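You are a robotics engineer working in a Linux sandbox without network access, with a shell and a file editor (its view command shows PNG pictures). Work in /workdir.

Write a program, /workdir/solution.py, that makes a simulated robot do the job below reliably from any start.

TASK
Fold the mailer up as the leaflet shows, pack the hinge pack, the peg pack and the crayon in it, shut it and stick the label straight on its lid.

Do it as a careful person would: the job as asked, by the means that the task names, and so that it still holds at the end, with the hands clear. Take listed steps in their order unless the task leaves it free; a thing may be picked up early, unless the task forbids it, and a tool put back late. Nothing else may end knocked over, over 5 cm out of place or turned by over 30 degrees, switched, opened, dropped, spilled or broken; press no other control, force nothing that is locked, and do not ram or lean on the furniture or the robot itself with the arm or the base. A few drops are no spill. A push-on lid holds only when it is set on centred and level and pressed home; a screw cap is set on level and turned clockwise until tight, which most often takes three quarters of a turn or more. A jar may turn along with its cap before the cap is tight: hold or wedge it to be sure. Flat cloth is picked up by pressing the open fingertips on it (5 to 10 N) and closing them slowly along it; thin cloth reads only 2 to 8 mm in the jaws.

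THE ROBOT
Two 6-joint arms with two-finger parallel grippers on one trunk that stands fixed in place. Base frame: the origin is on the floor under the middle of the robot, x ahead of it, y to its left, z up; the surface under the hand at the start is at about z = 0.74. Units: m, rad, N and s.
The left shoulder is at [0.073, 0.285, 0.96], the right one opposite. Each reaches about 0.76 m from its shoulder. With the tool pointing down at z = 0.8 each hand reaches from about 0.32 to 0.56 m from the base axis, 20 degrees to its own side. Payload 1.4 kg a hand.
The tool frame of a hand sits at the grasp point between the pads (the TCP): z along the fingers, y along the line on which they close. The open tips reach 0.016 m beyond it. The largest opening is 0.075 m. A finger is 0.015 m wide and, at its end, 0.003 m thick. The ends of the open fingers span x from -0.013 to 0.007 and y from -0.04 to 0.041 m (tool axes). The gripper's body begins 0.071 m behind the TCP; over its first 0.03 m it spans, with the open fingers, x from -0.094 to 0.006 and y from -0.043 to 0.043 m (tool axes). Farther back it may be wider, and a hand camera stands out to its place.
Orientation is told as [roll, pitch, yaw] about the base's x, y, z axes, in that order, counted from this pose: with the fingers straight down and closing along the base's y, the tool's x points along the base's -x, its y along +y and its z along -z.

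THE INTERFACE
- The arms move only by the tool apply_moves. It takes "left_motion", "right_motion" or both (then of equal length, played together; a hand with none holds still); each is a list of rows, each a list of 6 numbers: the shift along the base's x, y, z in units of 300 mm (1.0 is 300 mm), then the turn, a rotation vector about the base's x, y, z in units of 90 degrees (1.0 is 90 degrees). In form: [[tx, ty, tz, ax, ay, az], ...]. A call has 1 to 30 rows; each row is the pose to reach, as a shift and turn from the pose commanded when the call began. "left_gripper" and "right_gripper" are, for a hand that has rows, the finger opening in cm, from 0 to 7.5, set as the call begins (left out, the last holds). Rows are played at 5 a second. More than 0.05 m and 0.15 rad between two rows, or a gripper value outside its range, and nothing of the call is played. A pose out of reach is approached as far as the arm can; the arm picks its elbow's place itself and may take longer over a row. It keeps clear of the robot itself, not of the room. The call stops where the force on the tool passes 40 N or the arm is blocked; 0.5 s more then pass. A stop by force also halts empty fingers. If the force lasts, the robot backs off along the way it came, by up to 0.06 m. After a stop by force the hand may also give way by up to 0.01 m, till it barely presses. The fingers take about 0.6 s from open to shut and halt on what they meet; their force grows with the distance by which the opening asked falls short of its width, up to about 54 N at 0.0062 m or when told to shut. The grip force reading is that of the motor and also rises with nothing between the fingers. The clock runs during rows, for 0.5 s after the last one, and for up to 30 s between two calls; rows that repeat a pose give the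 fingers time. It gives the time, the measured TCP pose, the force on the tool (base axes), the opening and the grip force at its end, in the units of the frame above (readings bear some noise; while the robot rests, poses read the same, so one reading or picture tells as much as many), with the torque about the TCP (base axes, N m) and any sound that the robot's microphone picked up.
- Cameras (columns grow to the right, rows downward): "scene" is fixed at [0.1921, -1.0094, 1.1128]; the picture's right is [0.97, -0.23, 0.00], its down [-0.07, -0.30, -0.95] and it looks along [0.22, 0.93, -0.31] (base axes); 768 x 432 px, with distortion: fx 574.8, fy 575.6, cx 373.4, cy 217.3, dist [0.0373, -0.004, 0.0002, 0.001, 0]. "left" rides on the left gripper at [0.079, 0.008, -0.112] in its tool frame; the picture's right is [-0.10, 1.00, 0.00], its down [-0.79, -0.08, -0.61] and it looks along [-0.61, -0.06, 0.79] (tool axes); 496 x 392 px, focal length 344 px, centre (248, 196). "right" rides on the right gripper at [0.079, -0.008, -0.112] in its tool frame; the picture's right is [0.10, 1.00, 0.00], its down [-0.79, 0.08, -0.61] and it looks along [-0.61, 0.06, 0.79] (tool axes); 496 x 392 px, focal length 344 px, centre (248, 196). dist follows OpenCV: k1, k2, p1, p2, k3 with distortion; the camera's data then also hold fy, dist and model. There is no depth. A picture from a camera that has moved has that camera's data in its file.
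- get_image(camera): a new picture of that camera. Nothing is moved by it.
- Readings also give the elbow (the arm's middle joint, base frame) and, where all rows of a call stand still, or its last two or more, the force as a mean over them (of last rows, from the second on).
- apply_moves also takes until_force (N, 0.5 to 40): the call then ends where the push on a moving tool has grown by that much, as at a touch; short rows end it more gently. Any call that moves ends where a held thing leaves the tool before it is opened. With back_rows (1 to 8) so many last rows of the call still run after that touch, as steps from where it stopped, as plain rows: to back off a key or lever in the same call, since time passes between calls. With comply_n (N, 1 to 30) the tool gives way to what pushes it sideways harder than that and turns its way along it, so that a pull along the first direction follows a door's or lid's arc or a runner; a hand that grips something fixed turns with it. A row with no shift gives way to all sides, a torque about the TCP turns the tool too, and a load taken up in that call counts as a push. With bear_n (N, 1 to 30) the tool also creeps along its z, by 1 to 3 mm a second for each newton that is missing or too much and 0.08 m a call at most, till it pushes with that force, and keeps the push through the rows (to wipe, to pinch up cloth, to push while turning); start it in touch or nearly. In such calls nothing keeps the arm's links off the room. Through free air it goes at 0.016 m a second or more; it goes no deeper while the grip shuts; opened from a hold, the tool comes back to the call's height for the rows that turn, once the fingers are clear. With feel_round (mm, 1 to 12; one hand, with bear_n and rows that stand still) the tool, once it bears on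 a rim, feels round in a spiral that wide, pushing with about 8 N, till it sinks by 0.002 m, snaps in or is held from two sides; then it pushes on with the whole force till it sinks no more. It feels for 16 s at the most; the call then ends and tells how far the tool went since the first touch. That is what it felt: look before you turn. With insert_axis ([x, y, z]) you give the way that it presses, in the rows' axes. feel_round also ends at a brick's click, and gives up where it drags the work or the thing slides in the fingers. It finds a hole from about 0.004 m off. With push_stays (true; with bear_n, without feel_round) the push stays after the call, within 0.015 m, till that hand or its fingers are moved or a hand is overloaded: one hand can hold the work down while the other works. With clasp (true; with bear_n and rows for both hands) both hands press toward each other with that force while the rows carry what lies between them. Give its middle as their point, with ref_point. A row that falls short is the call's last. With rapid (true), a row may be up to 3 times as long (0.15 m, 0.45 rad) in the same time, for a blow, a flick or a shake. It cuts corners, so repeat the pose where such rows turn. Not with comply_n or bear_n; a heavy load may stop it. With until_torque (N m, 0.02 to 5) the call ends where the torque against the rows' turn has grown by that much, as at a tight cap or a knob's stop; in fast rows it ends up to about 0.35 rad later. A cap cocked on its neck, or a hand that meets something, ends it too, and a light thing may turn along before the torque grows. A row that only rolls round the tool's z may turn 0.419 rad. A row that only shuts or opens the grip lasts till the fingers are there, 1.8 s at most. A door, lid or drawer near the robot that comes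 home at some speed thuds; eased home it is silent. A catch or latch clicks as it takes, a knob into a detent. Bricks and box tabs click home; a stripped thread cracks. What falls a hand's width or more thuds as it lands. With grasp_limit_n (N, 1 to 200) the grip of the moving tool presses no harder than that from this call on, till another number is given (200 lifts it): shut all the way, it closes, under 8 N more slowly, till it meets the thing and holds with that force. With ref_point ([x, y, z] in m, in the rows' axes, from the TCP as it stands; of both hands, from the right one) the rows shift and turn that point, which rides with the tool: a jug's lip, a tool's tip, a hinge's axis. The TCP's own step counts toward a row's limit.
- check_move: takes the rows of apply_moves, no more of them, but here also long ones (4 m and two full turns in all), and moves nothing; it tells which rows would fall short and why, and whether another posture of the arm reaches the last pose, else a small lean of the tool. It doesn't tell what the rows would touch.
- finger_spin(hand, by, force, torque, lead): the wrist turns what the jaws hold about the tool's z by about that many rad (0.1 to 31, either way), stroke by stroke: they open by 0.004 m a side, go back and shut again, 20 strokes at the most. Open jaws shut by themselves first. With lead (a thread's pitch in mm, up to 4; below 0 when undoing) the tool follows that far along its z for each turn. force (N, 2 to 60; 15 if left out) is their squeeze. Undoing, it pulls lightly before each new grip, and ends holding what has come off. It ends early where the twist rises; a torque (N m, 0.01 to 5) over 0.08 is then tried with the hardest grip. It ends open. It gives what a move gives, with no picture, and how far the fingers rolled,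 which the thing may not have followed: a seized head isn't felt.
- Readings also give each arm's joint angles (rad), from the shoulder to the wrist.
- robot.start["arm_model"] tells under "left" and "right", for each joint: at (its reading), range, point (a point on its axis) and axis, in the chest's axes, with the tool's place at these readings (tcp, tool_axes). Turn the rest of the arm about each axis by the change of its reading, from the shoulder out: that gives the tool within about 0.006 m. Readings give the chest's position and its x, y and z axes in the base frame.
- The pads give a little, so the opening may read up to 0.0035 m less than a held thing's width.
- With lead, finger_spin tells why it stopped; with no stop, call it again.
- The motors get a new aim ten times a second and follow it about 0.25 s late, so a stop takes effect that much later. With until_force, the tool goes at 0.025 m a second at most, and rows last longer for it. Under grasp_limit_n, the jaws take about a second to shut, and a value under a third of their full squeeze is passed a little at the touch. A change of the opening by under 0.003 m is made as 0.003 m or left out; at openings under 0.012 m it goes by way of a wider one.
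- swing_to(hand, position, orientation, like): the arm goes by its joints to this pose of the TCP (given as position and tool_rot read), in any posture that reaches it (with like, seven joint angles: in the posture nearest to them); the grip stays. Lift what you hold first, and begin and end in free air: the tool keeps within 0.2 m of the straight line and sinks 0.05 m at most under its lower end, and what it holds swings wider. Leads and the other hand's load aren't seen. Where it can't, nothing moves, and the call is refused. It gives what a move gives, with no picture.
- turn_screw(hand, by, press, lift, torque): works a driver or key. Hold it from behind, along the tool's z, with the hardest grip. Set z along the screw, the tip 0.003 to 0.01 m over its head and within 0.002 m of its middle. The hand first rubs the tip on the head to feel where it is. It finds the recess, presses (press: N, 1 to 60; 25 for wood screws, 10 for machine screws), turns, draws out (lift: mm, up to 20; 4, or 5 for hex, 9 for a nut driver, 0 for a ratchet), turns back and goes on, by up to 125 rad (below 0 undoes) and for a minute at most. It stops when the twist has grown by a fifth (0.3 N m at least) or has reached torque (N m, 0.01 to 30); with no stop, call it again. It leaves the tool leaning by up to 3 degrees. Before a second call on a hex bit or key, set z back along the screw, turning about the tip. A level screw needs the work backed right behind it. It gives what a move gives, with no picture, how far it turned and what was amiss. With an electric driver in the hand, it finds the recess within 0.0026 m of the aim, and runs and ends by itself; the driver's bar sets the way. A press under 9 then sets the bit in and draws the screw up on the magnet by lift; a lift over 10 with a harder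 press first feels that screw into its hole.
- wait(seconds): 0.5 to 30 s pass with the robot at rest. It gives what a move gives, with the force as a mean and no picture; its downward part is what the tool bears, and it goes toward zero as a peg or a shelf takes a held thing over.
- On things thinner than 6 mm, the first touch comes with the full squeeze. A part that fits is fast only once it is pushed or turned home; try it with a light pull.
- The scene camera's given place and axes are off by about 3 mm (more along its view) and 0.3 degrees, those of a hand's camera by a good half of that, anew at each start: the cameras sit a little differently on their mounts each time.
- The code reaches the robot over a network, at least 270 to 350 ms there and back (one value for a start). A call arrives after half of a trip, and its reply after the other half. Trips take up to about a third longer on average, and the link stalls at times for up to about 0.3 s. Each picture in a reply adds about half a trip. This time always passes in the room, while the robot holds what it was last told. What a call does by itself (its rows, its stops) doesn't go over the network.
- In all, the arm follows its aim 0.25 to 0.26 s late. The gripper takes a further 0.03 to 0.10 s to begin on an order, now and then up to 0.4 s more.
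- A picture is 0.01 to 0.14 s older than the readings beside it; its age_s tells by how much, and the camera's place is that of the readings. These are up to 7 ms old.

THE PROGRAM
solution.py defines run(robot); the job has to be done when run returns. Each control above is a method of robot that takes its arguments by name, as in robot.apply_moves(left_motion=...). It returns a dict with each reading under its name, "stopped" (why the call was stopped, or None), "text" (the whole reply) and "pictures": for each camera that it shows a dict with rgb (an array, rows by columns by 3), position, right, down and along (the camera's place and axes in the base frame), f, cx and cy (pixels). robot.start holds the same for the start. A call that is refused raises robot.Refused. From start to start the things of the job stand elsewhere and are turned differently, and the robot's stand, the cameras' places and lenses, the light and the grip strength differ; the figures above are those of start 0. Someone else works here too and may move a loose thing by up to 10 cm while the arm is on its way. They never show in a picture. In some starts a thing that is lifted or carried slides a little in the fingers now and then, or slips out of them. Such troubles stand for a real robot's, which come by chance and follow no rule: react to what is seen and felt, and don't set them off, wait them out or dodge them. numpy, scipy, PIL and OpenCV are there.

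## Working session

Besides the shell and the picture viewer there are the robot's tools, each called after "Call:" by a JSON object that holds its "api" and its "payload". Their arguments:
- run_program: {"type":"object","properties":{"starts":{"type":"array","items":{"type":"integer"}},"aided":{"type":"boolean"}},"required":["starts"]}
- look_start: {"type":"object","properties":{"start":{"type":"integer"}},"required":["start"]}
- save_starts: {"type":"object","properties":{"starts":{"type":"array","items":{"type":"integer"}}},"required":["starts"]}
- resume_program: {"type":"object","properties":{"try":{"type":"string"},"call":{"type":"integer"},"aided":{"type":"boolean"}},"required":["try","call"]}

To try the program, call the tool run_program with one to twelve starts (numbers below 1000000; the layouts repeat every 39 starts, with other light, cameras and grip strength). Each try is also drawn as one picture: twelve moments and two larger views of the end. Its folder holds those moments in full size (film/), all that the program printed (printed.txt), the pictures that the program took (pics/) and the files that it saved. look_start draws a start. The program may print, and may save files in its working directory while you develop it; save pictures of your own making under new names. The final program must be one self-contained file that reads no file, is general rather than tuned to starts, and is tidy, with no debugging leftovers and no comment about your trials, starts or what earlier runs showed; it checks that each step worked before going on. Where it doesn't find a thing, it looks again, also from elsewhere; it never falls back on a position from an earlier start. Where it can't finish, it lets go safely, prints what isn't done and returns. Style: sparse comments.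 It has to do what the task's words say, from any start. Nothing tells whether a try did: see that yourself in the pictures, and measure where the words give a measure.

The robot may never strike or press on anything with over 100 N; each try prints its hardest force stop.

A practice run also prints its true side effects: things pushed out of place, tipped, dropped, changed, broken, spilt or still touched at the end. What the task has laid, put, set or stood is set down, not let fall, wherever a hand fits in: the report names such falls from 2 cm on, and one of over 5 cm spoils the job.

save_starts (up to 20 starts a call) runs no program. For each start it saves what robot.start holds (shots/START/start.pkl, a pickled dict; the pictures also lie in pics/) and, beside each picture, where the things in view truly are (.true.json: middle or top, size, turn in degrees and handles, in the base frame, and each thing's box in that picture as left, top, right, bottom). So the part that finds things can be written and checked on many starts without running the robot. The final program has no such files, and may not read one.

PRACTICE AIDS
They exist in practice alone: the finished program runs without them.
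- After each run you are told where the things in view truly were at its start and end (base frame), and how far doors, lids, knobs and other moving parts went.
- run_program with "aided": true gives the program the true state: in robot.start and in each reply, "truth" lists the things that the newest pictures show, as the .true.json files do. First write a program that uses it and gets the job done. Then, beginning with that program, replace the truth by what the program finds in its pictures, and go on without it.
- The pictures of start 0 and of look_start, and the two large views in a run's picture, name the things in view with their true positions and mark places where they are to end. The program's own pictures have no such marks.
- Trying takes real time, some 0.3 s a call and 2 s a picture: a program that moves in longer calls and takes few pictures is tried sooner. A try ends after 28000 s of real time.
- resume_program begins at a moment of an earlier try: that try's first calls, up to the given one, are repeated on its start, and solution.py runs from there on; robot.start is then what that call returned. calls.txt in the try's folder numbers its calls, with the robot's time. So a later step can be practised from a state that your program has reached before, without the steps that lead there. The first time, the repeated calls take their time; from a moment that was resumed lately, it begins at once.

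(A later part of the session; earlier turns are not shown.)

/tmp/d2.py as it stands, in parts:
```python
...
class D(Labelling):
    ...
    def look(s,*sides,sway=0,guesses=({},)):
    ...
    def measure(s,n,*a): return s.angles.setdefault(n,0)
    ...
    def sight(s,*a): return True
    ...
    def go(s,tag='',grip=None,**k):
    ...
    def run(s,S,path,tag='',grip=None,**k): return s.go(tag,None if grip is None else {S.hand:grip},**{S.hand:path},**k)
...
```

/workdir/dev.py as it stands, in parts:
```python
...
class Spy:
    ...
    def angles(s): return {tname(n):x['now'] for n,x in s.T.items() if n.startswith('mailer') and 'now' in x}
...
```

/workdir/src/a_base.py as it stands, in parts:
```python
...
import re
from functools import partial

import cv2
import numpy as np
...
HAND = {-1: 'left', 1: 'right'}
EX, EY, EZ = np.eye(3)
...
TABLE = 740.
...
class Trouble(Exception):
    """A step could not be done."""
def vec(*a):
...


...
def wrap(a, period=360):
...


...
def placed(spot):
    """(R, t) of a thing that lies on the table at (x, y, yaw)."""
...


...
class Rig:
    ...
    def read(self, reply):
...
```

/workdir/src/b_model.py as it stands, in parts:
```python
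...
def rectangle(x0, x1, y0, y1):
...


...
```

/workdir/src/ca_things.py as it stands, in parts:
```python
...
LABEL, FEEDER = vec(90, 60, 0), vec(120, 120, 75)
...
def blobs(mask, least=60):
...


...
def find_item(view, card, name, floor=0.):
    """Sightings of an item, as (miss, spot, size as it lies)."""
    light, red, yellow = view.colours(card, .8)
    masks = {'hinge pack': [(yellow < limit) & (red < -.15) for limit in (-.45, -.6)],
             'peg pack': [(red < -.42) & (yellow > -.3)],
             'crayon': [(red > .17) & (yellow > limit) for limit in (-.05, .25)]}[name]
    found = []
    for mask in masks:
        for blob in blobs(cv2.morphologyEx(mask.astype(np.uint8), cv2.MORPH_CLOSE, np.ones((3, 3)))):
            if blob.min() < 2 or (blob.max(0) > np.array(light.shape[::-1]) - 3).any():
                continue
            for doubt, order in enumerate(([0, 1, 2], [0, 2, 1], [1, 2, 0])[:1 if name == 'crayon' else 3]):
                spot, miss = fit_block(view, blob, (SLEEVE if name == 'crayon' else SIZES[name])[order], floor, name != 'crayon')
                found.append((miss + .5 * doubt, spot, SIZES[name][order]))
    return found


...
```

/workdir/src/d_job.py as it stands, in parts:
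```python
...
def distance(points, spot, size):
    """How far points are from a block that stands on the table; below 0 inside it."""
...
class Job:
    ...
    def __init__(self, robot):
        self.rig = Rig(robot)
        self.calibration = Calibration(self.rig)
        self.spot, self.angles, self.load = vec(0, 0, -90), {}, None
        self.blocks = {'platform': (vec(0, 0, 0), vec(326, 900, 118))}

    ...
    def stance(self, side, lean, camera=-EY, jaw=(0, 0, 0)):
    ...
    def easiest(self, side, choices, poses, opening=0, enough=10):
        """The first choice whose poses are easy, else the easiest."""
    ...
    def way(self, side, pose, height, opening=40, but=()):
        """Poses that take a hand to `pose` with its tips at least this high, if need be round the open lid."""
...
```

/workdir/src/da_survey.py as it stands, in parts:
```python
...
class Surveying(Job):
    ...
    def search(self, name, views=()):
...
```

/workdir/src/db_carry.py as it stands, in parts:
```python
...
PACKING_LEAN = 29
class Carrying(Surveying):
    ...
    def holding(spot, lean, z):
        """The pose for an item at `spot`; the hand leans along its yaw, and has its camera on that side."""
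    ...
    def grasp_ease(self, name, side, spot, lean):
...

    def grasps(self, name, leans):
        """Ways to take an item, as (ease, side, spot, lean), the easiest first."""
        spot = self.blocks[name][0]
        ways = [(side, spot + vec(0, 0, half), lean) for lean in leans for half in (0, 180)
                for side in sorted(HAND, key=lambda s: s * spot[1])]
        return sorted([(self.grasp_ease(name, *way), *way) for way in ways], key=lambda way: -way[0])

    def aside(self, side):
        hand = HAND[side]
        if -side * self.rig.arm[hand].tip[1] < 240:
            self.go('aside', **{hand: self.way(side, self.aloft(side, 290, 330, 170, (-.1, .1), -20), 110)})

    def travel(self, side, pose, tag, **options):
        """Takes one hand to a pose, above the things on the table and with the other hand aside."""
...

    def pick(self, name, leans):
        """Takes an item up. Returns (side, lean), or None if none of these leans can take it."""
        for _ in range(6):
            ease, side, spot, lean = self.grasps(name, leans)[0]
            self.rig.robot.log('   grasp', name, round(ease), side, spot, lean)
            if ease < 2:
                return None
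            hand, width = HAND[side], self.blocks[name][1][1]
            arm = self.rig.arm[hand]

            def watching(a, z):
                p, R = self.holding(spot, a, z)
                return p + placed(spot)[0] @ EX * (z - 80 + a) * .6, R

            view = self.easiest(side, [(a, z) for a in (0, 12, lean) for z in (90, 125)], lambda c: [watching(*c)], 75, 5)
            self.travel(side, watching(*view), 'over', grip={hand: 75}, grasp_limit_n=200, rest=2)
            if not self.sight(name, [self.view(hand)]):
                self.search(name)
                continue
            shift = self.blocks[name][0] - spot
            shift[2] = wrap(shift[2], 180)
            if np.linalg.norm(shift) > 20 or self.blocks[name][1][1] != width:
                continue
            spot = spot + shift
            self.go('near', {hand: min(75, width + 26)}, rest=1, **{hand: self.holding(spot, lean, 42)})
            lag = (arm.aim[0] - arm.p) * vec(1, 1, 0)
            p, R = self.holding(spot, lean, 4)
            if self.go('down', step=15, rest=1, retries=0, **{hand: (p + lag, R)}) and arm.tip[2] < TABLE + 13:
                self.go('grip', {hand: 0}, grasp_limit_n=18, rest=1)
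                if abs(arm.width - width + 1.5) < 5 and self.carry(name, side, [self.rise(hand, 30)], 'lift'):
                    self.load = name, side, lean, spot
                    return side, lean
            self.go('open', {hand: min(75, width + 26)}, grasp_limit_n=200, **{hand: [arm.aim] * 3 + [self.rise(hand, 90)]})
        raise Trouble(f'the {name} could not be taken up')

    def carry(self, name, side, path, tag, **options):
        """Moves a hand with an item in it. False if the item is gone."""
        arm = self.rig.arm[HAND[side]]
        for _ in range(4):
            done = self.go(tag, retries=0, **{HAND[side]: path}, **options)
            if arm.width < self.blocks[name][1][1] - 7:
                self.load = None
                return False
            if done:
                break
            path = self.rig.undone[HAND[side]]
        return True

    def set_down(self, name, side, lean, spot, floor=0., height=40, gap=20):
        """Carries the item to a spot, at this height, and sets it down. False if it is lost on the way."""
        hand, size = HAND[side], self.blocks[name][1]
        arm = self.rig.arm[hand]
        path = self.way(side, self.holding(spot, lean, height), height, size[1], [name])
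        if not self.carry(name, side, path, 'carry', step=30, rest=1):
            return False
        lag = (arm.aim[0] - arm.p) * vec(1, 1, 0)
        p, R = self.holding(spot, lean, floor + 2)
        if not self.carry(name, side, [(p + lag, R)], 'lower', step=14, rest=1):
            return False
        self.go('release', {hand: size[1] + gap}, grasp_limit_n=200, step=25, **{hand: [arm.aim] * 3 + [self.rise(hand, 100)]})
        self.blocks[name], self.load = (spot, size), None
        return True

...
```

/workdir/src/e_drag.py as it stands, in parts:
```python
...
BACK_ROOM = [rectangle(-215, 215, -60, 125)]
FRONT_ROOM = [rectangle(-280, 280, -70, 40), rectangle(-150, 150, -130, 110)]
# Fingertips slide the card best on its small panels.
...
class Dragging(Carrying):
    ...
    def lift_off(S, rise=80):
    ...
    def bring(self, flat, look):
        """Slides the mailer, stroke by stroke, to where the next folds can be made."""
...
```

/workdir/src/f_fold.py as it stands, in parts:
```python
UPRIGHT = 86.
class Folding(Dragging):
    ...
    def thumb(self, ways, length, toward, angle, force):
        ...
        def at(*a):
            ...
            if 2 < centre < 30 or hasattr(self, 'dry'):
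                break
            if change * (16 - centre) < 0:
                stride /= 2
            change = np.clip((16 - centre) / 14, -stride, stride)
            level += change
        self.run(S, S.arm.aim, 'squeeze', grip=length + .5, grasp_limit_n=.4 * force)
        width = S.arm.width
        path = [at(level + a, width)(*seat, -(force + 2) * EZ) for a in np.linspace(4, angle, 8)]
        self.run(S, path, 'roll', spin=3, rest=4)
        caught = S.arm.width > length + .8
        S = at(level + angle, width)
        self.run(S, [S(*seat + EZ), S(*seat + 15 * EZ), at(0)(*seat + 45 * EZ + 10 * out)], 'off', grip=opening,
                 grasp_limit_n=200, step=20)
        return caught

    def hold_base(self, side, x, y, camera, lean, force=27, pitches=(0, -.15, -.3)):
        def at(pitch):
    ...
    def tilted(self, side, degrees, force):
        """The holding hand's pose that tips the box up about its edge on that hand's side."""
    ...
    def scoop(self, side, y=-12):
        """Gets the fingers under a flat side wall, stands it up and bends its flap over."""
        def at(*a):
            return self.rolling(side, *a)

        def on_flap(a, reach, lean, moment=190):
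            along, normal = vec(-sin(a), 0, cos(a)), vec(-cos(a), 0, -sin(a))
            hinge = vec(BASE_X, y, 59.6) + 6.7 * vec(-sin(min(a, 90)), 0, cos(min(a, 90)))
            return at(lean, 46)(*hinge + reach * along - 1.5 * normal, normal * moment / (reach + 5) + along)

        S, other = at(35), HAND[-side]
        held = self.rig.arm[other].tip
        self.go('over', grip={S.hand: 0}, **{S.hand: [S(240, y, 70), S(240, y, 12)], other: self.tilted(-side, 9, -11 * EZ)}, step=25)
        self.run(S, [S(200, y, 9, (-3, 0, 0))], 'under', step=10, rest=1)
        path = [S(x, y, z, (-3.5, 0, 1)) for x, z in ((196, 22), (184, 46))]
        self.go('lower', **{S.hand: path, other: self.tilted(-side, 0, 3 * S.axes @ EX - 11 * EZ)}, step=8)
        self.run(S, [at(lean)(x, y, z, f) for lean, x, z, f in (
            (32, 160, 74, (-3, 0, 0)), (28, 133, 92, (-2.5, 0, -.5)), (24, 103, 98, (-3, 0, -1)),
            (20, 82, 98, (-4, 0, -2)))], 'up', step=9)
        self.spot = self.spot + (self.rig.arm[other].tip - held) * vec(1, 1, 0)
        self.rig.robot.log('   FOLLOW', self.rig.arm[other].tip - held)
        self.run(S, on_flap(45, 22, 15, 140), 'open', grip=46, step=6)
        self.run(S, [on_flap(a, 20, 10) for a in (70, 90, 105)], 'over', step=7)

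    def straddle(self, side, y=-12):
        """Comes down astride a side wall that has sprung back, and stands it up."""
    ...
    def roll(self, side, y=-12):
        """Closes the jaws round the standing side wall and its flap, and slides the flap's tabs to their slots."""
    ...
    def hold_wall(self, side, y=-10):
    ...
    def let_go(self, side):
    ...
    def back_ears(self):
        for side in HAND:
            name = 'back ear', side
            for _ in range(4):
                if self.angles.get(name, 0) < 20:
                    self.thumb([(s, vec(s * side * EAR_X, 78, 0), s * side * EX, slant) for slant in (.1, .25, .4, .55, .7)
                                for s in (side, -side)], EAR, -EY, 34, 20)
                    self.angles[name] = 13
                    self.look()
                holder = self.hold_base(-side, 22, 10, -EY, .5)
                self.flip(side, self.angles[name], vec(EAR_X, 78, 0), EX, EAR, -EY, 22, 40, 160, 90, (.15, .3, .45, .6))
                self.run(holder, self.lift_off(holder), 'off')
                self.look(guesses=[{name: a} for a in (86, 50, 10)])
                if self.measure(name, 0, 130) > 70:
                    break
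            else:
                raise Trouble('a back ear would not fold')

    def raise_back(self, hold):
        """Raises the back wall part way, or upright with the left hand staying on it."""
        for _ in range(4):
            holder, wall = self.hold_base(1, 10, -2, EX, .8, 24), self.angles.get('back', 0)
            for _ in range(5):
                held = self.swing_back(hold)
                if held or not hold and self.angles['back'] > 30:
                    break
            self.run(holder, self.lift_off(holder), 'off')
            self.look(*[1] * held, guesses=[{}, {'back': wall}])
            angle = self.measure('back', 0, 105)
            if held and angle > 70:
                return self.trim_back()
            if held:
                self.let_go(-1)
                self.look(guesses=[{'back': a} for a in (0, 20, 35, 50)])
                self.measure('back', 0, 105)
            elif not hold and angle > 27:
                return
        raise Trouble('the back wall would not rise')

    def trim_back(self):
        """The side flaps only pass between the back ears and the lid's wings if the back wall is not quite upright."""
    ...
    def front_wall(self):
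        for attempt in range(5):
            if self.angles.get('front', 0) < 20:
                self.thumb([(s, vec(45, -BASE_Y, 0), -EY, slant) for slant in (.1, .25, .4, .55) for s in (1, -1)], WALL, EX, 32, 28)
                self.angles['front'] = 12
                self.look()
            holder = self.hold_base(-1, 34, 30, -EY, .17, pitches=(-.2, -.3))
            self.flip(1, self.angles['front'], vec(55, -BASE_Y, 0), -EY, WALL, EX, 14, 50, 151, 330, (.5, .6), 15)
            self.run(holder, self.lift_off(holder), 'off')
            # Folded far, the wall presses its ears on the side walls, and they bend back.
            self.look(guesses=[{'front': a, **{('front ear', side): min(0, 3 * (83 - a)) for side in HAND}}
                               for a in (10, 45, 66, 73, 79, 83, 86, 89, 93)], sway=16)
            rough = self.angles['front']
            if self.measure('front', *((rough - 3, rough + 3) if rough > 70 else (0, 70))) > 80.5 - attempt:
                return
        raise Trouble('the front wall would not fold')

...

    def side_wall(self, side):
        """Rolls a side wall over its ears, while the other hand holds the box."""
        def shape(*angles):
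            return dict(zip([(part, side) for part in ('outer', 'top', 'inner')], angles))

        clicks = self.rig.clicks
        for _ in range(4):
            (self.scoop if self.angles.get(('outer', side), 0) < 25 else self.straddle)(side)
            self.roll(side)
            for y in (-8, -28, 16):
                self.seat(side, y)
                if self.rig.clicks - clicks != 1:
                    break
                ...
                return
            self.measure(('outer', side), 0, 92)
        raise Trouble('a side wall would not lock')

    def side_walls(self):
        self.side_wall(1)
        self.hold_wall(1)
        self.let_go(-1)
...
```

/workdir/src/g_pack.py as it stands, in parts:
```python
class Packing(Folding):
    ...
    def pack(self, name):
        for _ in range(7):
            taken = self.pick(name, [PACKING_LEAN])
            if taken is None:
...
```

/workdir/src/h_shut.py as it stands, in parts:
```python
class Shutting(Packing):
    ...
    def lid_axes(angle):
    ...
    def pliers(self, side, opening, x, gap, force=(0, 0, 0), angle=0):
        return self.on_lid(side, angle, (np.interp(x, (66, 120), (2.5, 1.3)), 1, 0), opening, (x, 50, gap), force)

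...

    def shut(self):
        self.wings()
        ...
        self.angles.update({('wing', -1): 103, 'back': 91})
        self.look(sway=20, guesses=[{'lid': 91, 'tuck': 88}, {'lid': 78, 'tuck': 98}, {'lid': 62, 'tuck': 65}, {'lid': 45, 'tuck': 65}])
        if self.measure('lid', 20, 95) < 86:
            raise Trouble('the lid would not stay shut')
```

```bash
cd /workdir; cp -r src v/src_064; python - <<'E'
def sub(f,a,b,n=1):
    s=open('src/'+f).read(); assert s.count(a)>=1,(f,a); open('src/'+f,'w').write(s.replace(a,b) if n==0 else s.replace(a,b,n))
# platform margin
sub('d_job.py',"vec(326, 900, 118)","vec(366, 940, 138)")
# masks
sub('ca_things.py',"'peg pack': [(red < -.42) & (yellow > -.3)],","'peg pack': [(red < -.42) & (yellow > -.3), (red < -.27) & (yellow > -.4)],")
sub('ca_things.py',"""    for mask in masks:
        for blob in blobs(cv2.morphologyEx(mask.astype(np.uint8), cv2.MORPH_CLOSE, np.ones((3, 3)))):
""","""    for mask, gap in zip(masks, (3, 5)):
        for blob in blobs(cv2.morphologyEx(mask.astype(np.uint8), cv2.MORPH_CLOSE, np.ones((gap, gap)))):
""")
# grasps
s=open('src/db_carry.py').read()
a=s.index("    def grasps("); b=s.index("    def aside(")
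s=s[:a]+'''    def grasp(self, name, leans, anywhere):
        """The easiest way to take an item, as (ease, side, spot, lean): by its middle, or if need be near an end."""
        middle, size = self.blocks[name]
        ways = []
        for off in (0, size[0] / 2 - 15, 15 - size[0] / 2)[:3 if anywhere else 1]:
            for lean, half, side in product(leans, (0, 180), sorted(HAND, key=lambda s: s * middle[1])):
                spot = middle + placed(middle)[0] @ EX * off + half * EZ
                ways.append((self.grasp_ease(name, side, spot, lean) - 3 * bool(off), side, spot, lean))
            if max(way[0] for way in ways) > 5:
                break
        return max(ways, key=lambda way: way[0])

'''+s[b:]
a=s.index("    def pick("); b=s.index("            self.go('near', {hand: min(75")
s=s[:a]+'''    def pick(self, name, leans, anywhere=False):
        """Takes an item up. Returns (side, lean), or None if none of these leans can take it."""
        unseen = 0
        for attempt in range(8):
            ease, side, spot, lean = self.grasp(name, leans, anywhere)
            self.rig.robot.log('   grasp', name, round(ease), side, spot, lean)
            if ease < (-5 if anywhere else 3 + 2 * (attempt - unseen > 2)):
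                return None
            hand, arm, (middle, (_, width, _)) = HAND[side], self.rig.arm[HAND[side]], self.blocks[name]

            def watching(a, z):
                p, R = self.holding(spot, a, z)
                return p + placed(spot)[0] @ EX * (z - 80 + a) * .6, R

            views = np.roll([(a, z) for z in (90, 125) for a in (0, 12, lean)], 2 * unseen, 0)
            view = watching(*self.easiest(side, views, lambda c: [watching(*c)], 75, 5))
            self.travel(side, view, 'over', grip={hand: 75}, grasp_limit_n=200, rest=2)
            if not self.sight(name, [self.view(hand)]):
                self.search(name)
                unseen += 1
                if unseen < 3:
                    continue
                self.travel(side, view, 'over')
            shift = self.blocks[name][0] - middle
            shift[2] = wrap(shift[2], 180)
            if np.linalg.norm(shift) > 20 or self.blocks[name][1][1] != width:
                continue
            spot = spot + shift
'''+s[b:]
s=s.replace("""        raise Trouble(f'the {name} could not be taken up')

    def carry""","""        return None

    def carry""")
s=s.replace("""        for _ in range(4):
            taken = self.pick(name, (0, 15, -15, PACKING_LEAN, 42))""","""        for _ in range(5):
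            taken = self.pick(name, (0, 15, -15, PACKING_LEAN, 42, -30, 55), True)""")
s=s.replace("""        path = self.way(side, self.holding(spot, lean, height), height, size[1], [name])
""","""        pose = self.holding(spot, lean, height)
        passed = np.linspace(arm.tip, pose[0], 12) * (1, 1, 0) + TABLE * EZ
        if min(distance(passed, *self.blocks[tall]).min() for tall in ('label', 'feeder')) < 130:
            height = max(height, FEEDER[2] + 28)
        path = self.way(side, pose, height, size[1], [name])
""")
s=s.replace("""        return None

    def carry""","""
    def carry""").replace("Returns (side, lean), or None if none of these leans can take it.","Returns (side, lean), or None if it cannot be taken with these leans.")
open('src/db_carry.py','w').write(s)
sub('a_base.py',"from functools import partial\n","from functools import partial\nfrom itertools import product\n")
sub('e_drag.py',"rectangle(-280, 280, -70, 40)","rectangle(-300, 300, -70, 35)")
# wing lean
sub('h_shut.py',"(np.interp(x, (66, 120), (2.5, 1.3)), 1, 0)","(np.interp(x, (66, 120), (2.5 if side < 0 else 1.5, 1.3)), 1, 0)")
sub('h_shut.py','''        self.look(sway=20, guesses=[{'lid': 91, 'tuck': 88}, {'lid': 78, 'tuck': 98}, {'lid': 62, 'tuck': 65}, {'lid': 45, 'tuck': 65}])
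        if self.measure('lid', 20, 95) < 86:
            raise Trouble('the lid would not stay shut')
''','''        for force in (9, 13, 17, None):
            self.look(sway=25, guesses=[{'lid': lid, 'tuck': tuck} for lid, tuck in ((91, 88), (82, 95), (72, 100), (62, 65), (45, 65))])
            if self.measure('lid', 20, 95) > 87:
                return
            if force:
                self.push_home(force)
        raise Trouble('the lid would not stay shut')
''')
sub('h_shut.py','''    def shut(self):''','''    def push_home(self, force):
        """Presses down a lid that stands ajar with its tuck flap behind the front wall."""
        S, angle = self.stance(1, (.2, -.3, 1)), self.angles['lid']
        touches = [vec(0, BASE_Y + 1, 59.5) + self.lid_axes(a) @ (0, 90, -2) for a in np.linspace(angle, 90, 4)]
        self.run(S, self.way(1, S(*touches[0] + 20 * EZ), 130), 'over', grip=0)
        self.run(S, [S(*p, -f * EZ) for p, f in zip(touches, (0, 3, 5, force))], 'press', step=6, rest=3)
        self.run(S, self.lift_off(S, 40), 'off', step=12)

    def shut(self):''')
# thumb
sub('f_fold.py','''        path = [at(level + a, width)(*seat, -(force + 2) * EZ) for a in np.linspace(4, angle, 8)]
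        self.run(S, path, 'roll', spin=3, rest=4)
        caught = S.arm.width > length + .8
''','''        path = [at(level + 2 * k, width)(*seat, -force * EZ, 20 * (1 - k) * out) for k in np.linspace(0, 1, 15)]
        path += [at(level + a, width)(*seat, -(force + 2) * EZ) for a in np.linspace(4, angle, 8)]
        self.run(S, path[:15], 'creep')
        self.run(S, path[15:], 'roll', spin=3, rest=4)
''')
sub('f_fold.py',"        return caught\n","")
sub('f_fold.py',"""            for _ in range(4):
                if self.angles.get(name, 0) < 20:""","""            for attempt in range(8):
                if self.angles.get(name, 0) < 20:""")
sub('f_fold.py',"EAR, -EY, 34, 20)","EAR, -EY, 34, 20 + 3 * (attempt % 3))")
sub('f_fold.py',"""        for attempt in range(5):
            if self.angles.get('front', 0) < 20:""","""        for attempt in range(7):
            if self.angles.get('front', 0) < 20:""")
# scoop
sub('f_fold.py','''        """Gets the fingers under a flat side wall, stands it up and bends its flap over."""''','''        """Gets the fingers under a flat side wall, stands it up and bends its flap over. False if the other hand,
        which tips the box for that, loses its hold."""''')
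sub('f_fold.py','''        held = self.rig.arm[other].tip
        self.go('over', grip={S.hand: 0}, **{S.hand: [S(240, y, 70), S(240, y, 12)], other: self.tilted(-side, 9, -11 * EZ)}, step=25)
''','''        holder, first = self.rig.arm[other], at(self.easiest(side, (35, 25, 15), lambda c: [at(c)(240, y, 12)], 0, 9))
        held = holder.tip
        self.go('over', grip={S.hand: 0}, **{S.hand: [first(240, y, 70), first(240, y, 12)], other: self.tilted(-side, 9, -11 * EZ)}, step=25)
        if holder.width < 1 or np.linalg.norm(holder.tip - held) > 16:
            self.go('back', **{S.hand: first(240, y, 90), other: holder.anchor}, step=20)
            return False
''')
sub('f_fold.py','''        self.run(S, [S(200, y, 9, (-3, 0, 0))], 'under', step=10, rest=1)''','''        self.run(S, [first(225, y, 11), S(200, y, 9, (-3, 0, 0))], 'under', step=10, rest=1)''')
sub('f_fold.py','''        self.spot = self.spot + (self.rig.arm[other].tip - held) * vec(1, 1, 0)
        self.rig.robot.log('   FOLLOW', self.rig.arm[other].tip - held)
''','''        self.spot = self.spot + (holder.tip - held) * vec(1, 1, 0)
''')
sub('f_fold.py','''for a in (70, 90, 105)], 'over', step=7)
''','''for a in (70, 90, 105)], 'over', step=7)
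        return True
''')
sub('f_fold.py','''        for _ in range(4):
            (self.scoop if self.angles.get(('outer', side), 0) < 25 else self.straddle)(side)
            self.roll(side)
''','''        for _ in range(6):
            if self.angles.get(('outer', side), 0) > 25:
                self.straddle(side)
            elif not self.scoop(side):
                self.hold_anew(-side)
                continue
            self.roll(side)
''')
sub('f_fold.py','''            self.measure(('outer', side), 0, 92)
        raise''','''            self.measure(('outer', side), 0, 92)
            if self.rig.arm[HAND[-side]].width < 1 or side > 0 and abs(self.measure('back', 30, 100) - UPRIGHT) > 7:
                self.hold_anew(-side)
            elif side > 0:
                self.trim_back()
        raise''')
sub('f_fold.py','''    def side_wall(self, side):''','''    def hold_anew(self, side):
        """The left hand holds the box by its back wall, the right by its rolled side wall."""
        self.let_go(side)
        if side > 0:
            self.look(sway=25)
            return self.hold_wall(1)
        self.look(sway=25, guesses=[{'back': a} for a in (40, 55, 70)])
        self.measure('back', 0, 105)
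        if self.angles.get(('outer', 1), 0) < 25:
            self.bring(False, lambda: self.look(sway=25))
        self.raise_back(True)

    def side_wall(self, side):''')
E
cat /tmp/d2.py | head -60; sed -n 20,75p src/db_carry.py
```

```text
exec(open('/workdir/vis.py').read())
import io,contextlib,re
class D(Labelling):
    dry=1
    def look(s,*sides,sway=0,guesses=({},)):
        sides=sides or tuple(HAND); s.angles.update(guesses[6 if len(guesses)>8 else 0]); s.rig.robot.angles=s.angles
        s.go('look',{HAND[x]:0 for x in sides},**{HAND[x]:s.lookout(x) for x in sides}); s.note_box()
    def measure(s,n,*a): return s.angles.setdefault(n,0)
    def view(s,c): pass
    def sight(s,*a): return True
    def sight_label(s): return True
    def watch_lid(s):
        s.wireframe.place=lambda v,sp,*a:sp; s.view=lambda c:type("V",(),dict(mask_robot=lambda *a:0))(); s.card=dict(left=0,right=0,scene=0); return super().watch_lid()
    def seat(s,*a): super().seat(*a); s.rig.clicks+=2
    def go(s,tag='',grip=None,**k):
        if grip and tag in('pinch','close'): grip={h:w or (5 if tag=='close' else 2.5) for h,w in grip.items()}
        if tag=='grip': grip={h:s.w for h in grip}
        return super().go(tag,grip,**k)
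    def run(s,S,path,tag='',grip=None,**k): return s.go(tag,None if grip is None else {S.hand:grip},**{S.hand:path},**k)
Arm.loaded=lambda s,p,R,f,pt:(p,R)
c=vec(*map(float,sys.argv[1:4])); F=Fake(25,c); j=D(F); j.spot=c; F.check=False
S,T=shot(25)
for n in SIZES: j.blocks[n]=(vec(*np.array(T[n]['centre'][:2])*1e3,T[n]['yaw']),SIZES[n])
L=T['label']; j.blocks['label']=(vec(*np.array(L['centre'][:2])*1e3,L['yaw']+90),LABEL+FEEDER*EZ)
o=io.StringIO()
try:
  with contextlib.redirect_stdout(o):
    j.look(); F.check=True; F.angles=j.angles
    j.back_ears(); j.front_wall(); j.front_ears(); j.raise_back(True); j.side_walls(); F.R,F.c=j.R,j.t
    for n in PACKING: j.w=SIZES[n][1]; j.pack(n)
    j.shut(); j.label(); j.turn_box(20)
except Exception:
    import traceback; traceback.print_exc()
seen=set()
for l in o.getvalue().splitlines():
    w=l.split()
    if not w[0].isdigit(): continue
    bad=[x for x in w if '=' in x and '.tip' not in x and '.fin' not in x and x not in seen or re.match(r'[lr]:(-|\d$)',x)]; seen=set(w)
    if bad: print(*w[:2],*bad)
print(l)
        """The easiest way to take an item, as (ease, side, spot, lean): by its middle, or if need be near an end."""
        middle, size = self.blocks[name]
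        ways = []
        for off in (0, size[0] / 2 - 15, 15 - size[0] / 2)[:3 if anywhere else 1]:
            for lean, half, side in product(leans, (0, 180), sorted(HAND, key=lambda s: s * middle[1])):
                spot = middle + placed(middle)[0] @ EX * off + half * EZ
                ways.append((self.grasp_ease(name, side, spot, lean) - 3 * bool(off), side, spot, lean))
            if max(way[0] for way in ways) > 5:
                break
        return max(ways, key=lambda way: way[0])

    def aside(self, side):
        hand = HAND[side]
        if -side * self.rig.arm[hand].tip[1] < 240:
            self.go('aside', **{hand: self.way(side, self.aloft(side, 290, 330, 170, (-.1, .1), -20), 110)})

    def travel(self, side, pose, tag, **options):
        """Takes one hand to a pose, above the things on the table and with the other hand aside."""
        self.aside(-side)
        return self.go(tag, **{HAND[side]: self.way(side, pose, 105)}, **options)

    def pick(self, name, leans, anywhere=False):
        """Takes an item up. Returns (side, lean), or None if it cannot be taken with these leans."""
        unseen = 0
        for attempt in range(8):
            ease, side, spot, lean = self.grasp(name, leans, anywhere)
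            self.rig.robot.log('   grasp', name, round(ease), side, spot, lean)
            if ease < (-5 if anywhere else 3 + 2 * (attempt - unseen > 2)):
                return None
            hand, arm, (middle, (_, width, _)) = HAND[side], self.rig.arm[HAND[side]], self.blocks[name]

            def watching(a, z):
                p, R = self.holding(spot, a, z)
                return p + placed(spot)[0] @ EX * (z - 80 + a) * .6, R

            views = np.roll([(a, z) for z in (90, 125) for a in (0, 12, lean)], 2 * unseen, 0)
            view = watching(*self.easiest(side, views, lambda c: [watching(*c)], 75, 5))
            self.travel(side, view, 'over', grip={hand: 75}, grasp_limit_n=200, rest=2)
            if not self.sight(name, [self.view(hand)]):
                self.search(name)
                unseen += 1
                if unseen < 3:
                    continue
                self.travel(side, view, 'over')
            shift = self.blocks[name][0] - middle
            shift[2] = wrap(shift[2], 180)
            if np.linalg.norm(shift) > 20 or self.blocks[name][1][1] != width:
                continue
            spot = spot + shift
            self.go('near', {hand: min(75, width + 26)}, rest=1, **{hand: self.holding(spot, lean, 42)})
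            lag = (arm.aim[0] - arm.p) * vec(1, 1, 0)
            p, R = self.holding(spot, lean, 4)
            if self.go('down', step=15, rest=1, retries=0, **{hand: (p + lag, R)}) and arm.tip[2] < TABLE + 13:
                self.go('grip', {hand: 0}, grasp_limit_n=18, rest=1)
                if abs(arm.width - width + 1.5) < 5 and self.carry(name, side, [self.rise(hand, 30)], 'lift'):
                    self.load = name, side, lean, spot
```

```bash
cd /workdir; python - <<'E'
def sub(f,a,b,n=1):
    s=open('src/'+f).read(); assert s.count(a)>=1,(f,a); open('src/'+f,'w').write(s.replace(a,b) if n==0 else s.replace(a,b,n))
sub('db_carry.py',"ease < (-5 if anywhere else 3 + 2 * (attempt - unseen > 2)):","ease < (-5 if anywhere else 3):")
sub('db_carry.py',"for attempt in range(8):\n            ease","for _ in range(7):\n            ease")
E
cat > /tmp/sub.py <<'E'
def sub(f,a,b,n=1):
    s=open('/workdir/src/'+f).read(); assert s.count(a)>=1,(f,a); open('/workdir/src/'+f,'w').write(s.replace(a,b) if n==0 else s.replace(a,b,n))
E
sed -i 's/^    j.shut(); j.label(); j.turn_box(20)/    j.shut(); j.angles["lid"]=73; j.push_home(9); j.turn_box(20)/; s/j.pack(n)$/j.views=[]; j.pack(n)/' /tmp/d2.py; sed -i 's/^for n in SIZES: j.blocks/j.blocks["feeder"]=(vec(500,-380,0),FEEDER)\nfor n in SIZES: j.blocks/' /tmp/d2.py; time python /tmp/d2.py 390 0 -90 2>&1 | cut -c1-170
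```

```text
27 hold l.body/beL=7
86 over l:9
177 around l.body/wL=-1
186 sweep l.body/wL=2
187 close l.body/wL=-0
188 close l.body/wL=1
212 look t504 l:31 r:21 
real	0m40.645s
user	0m40.555s
sys	0m0.198s
```

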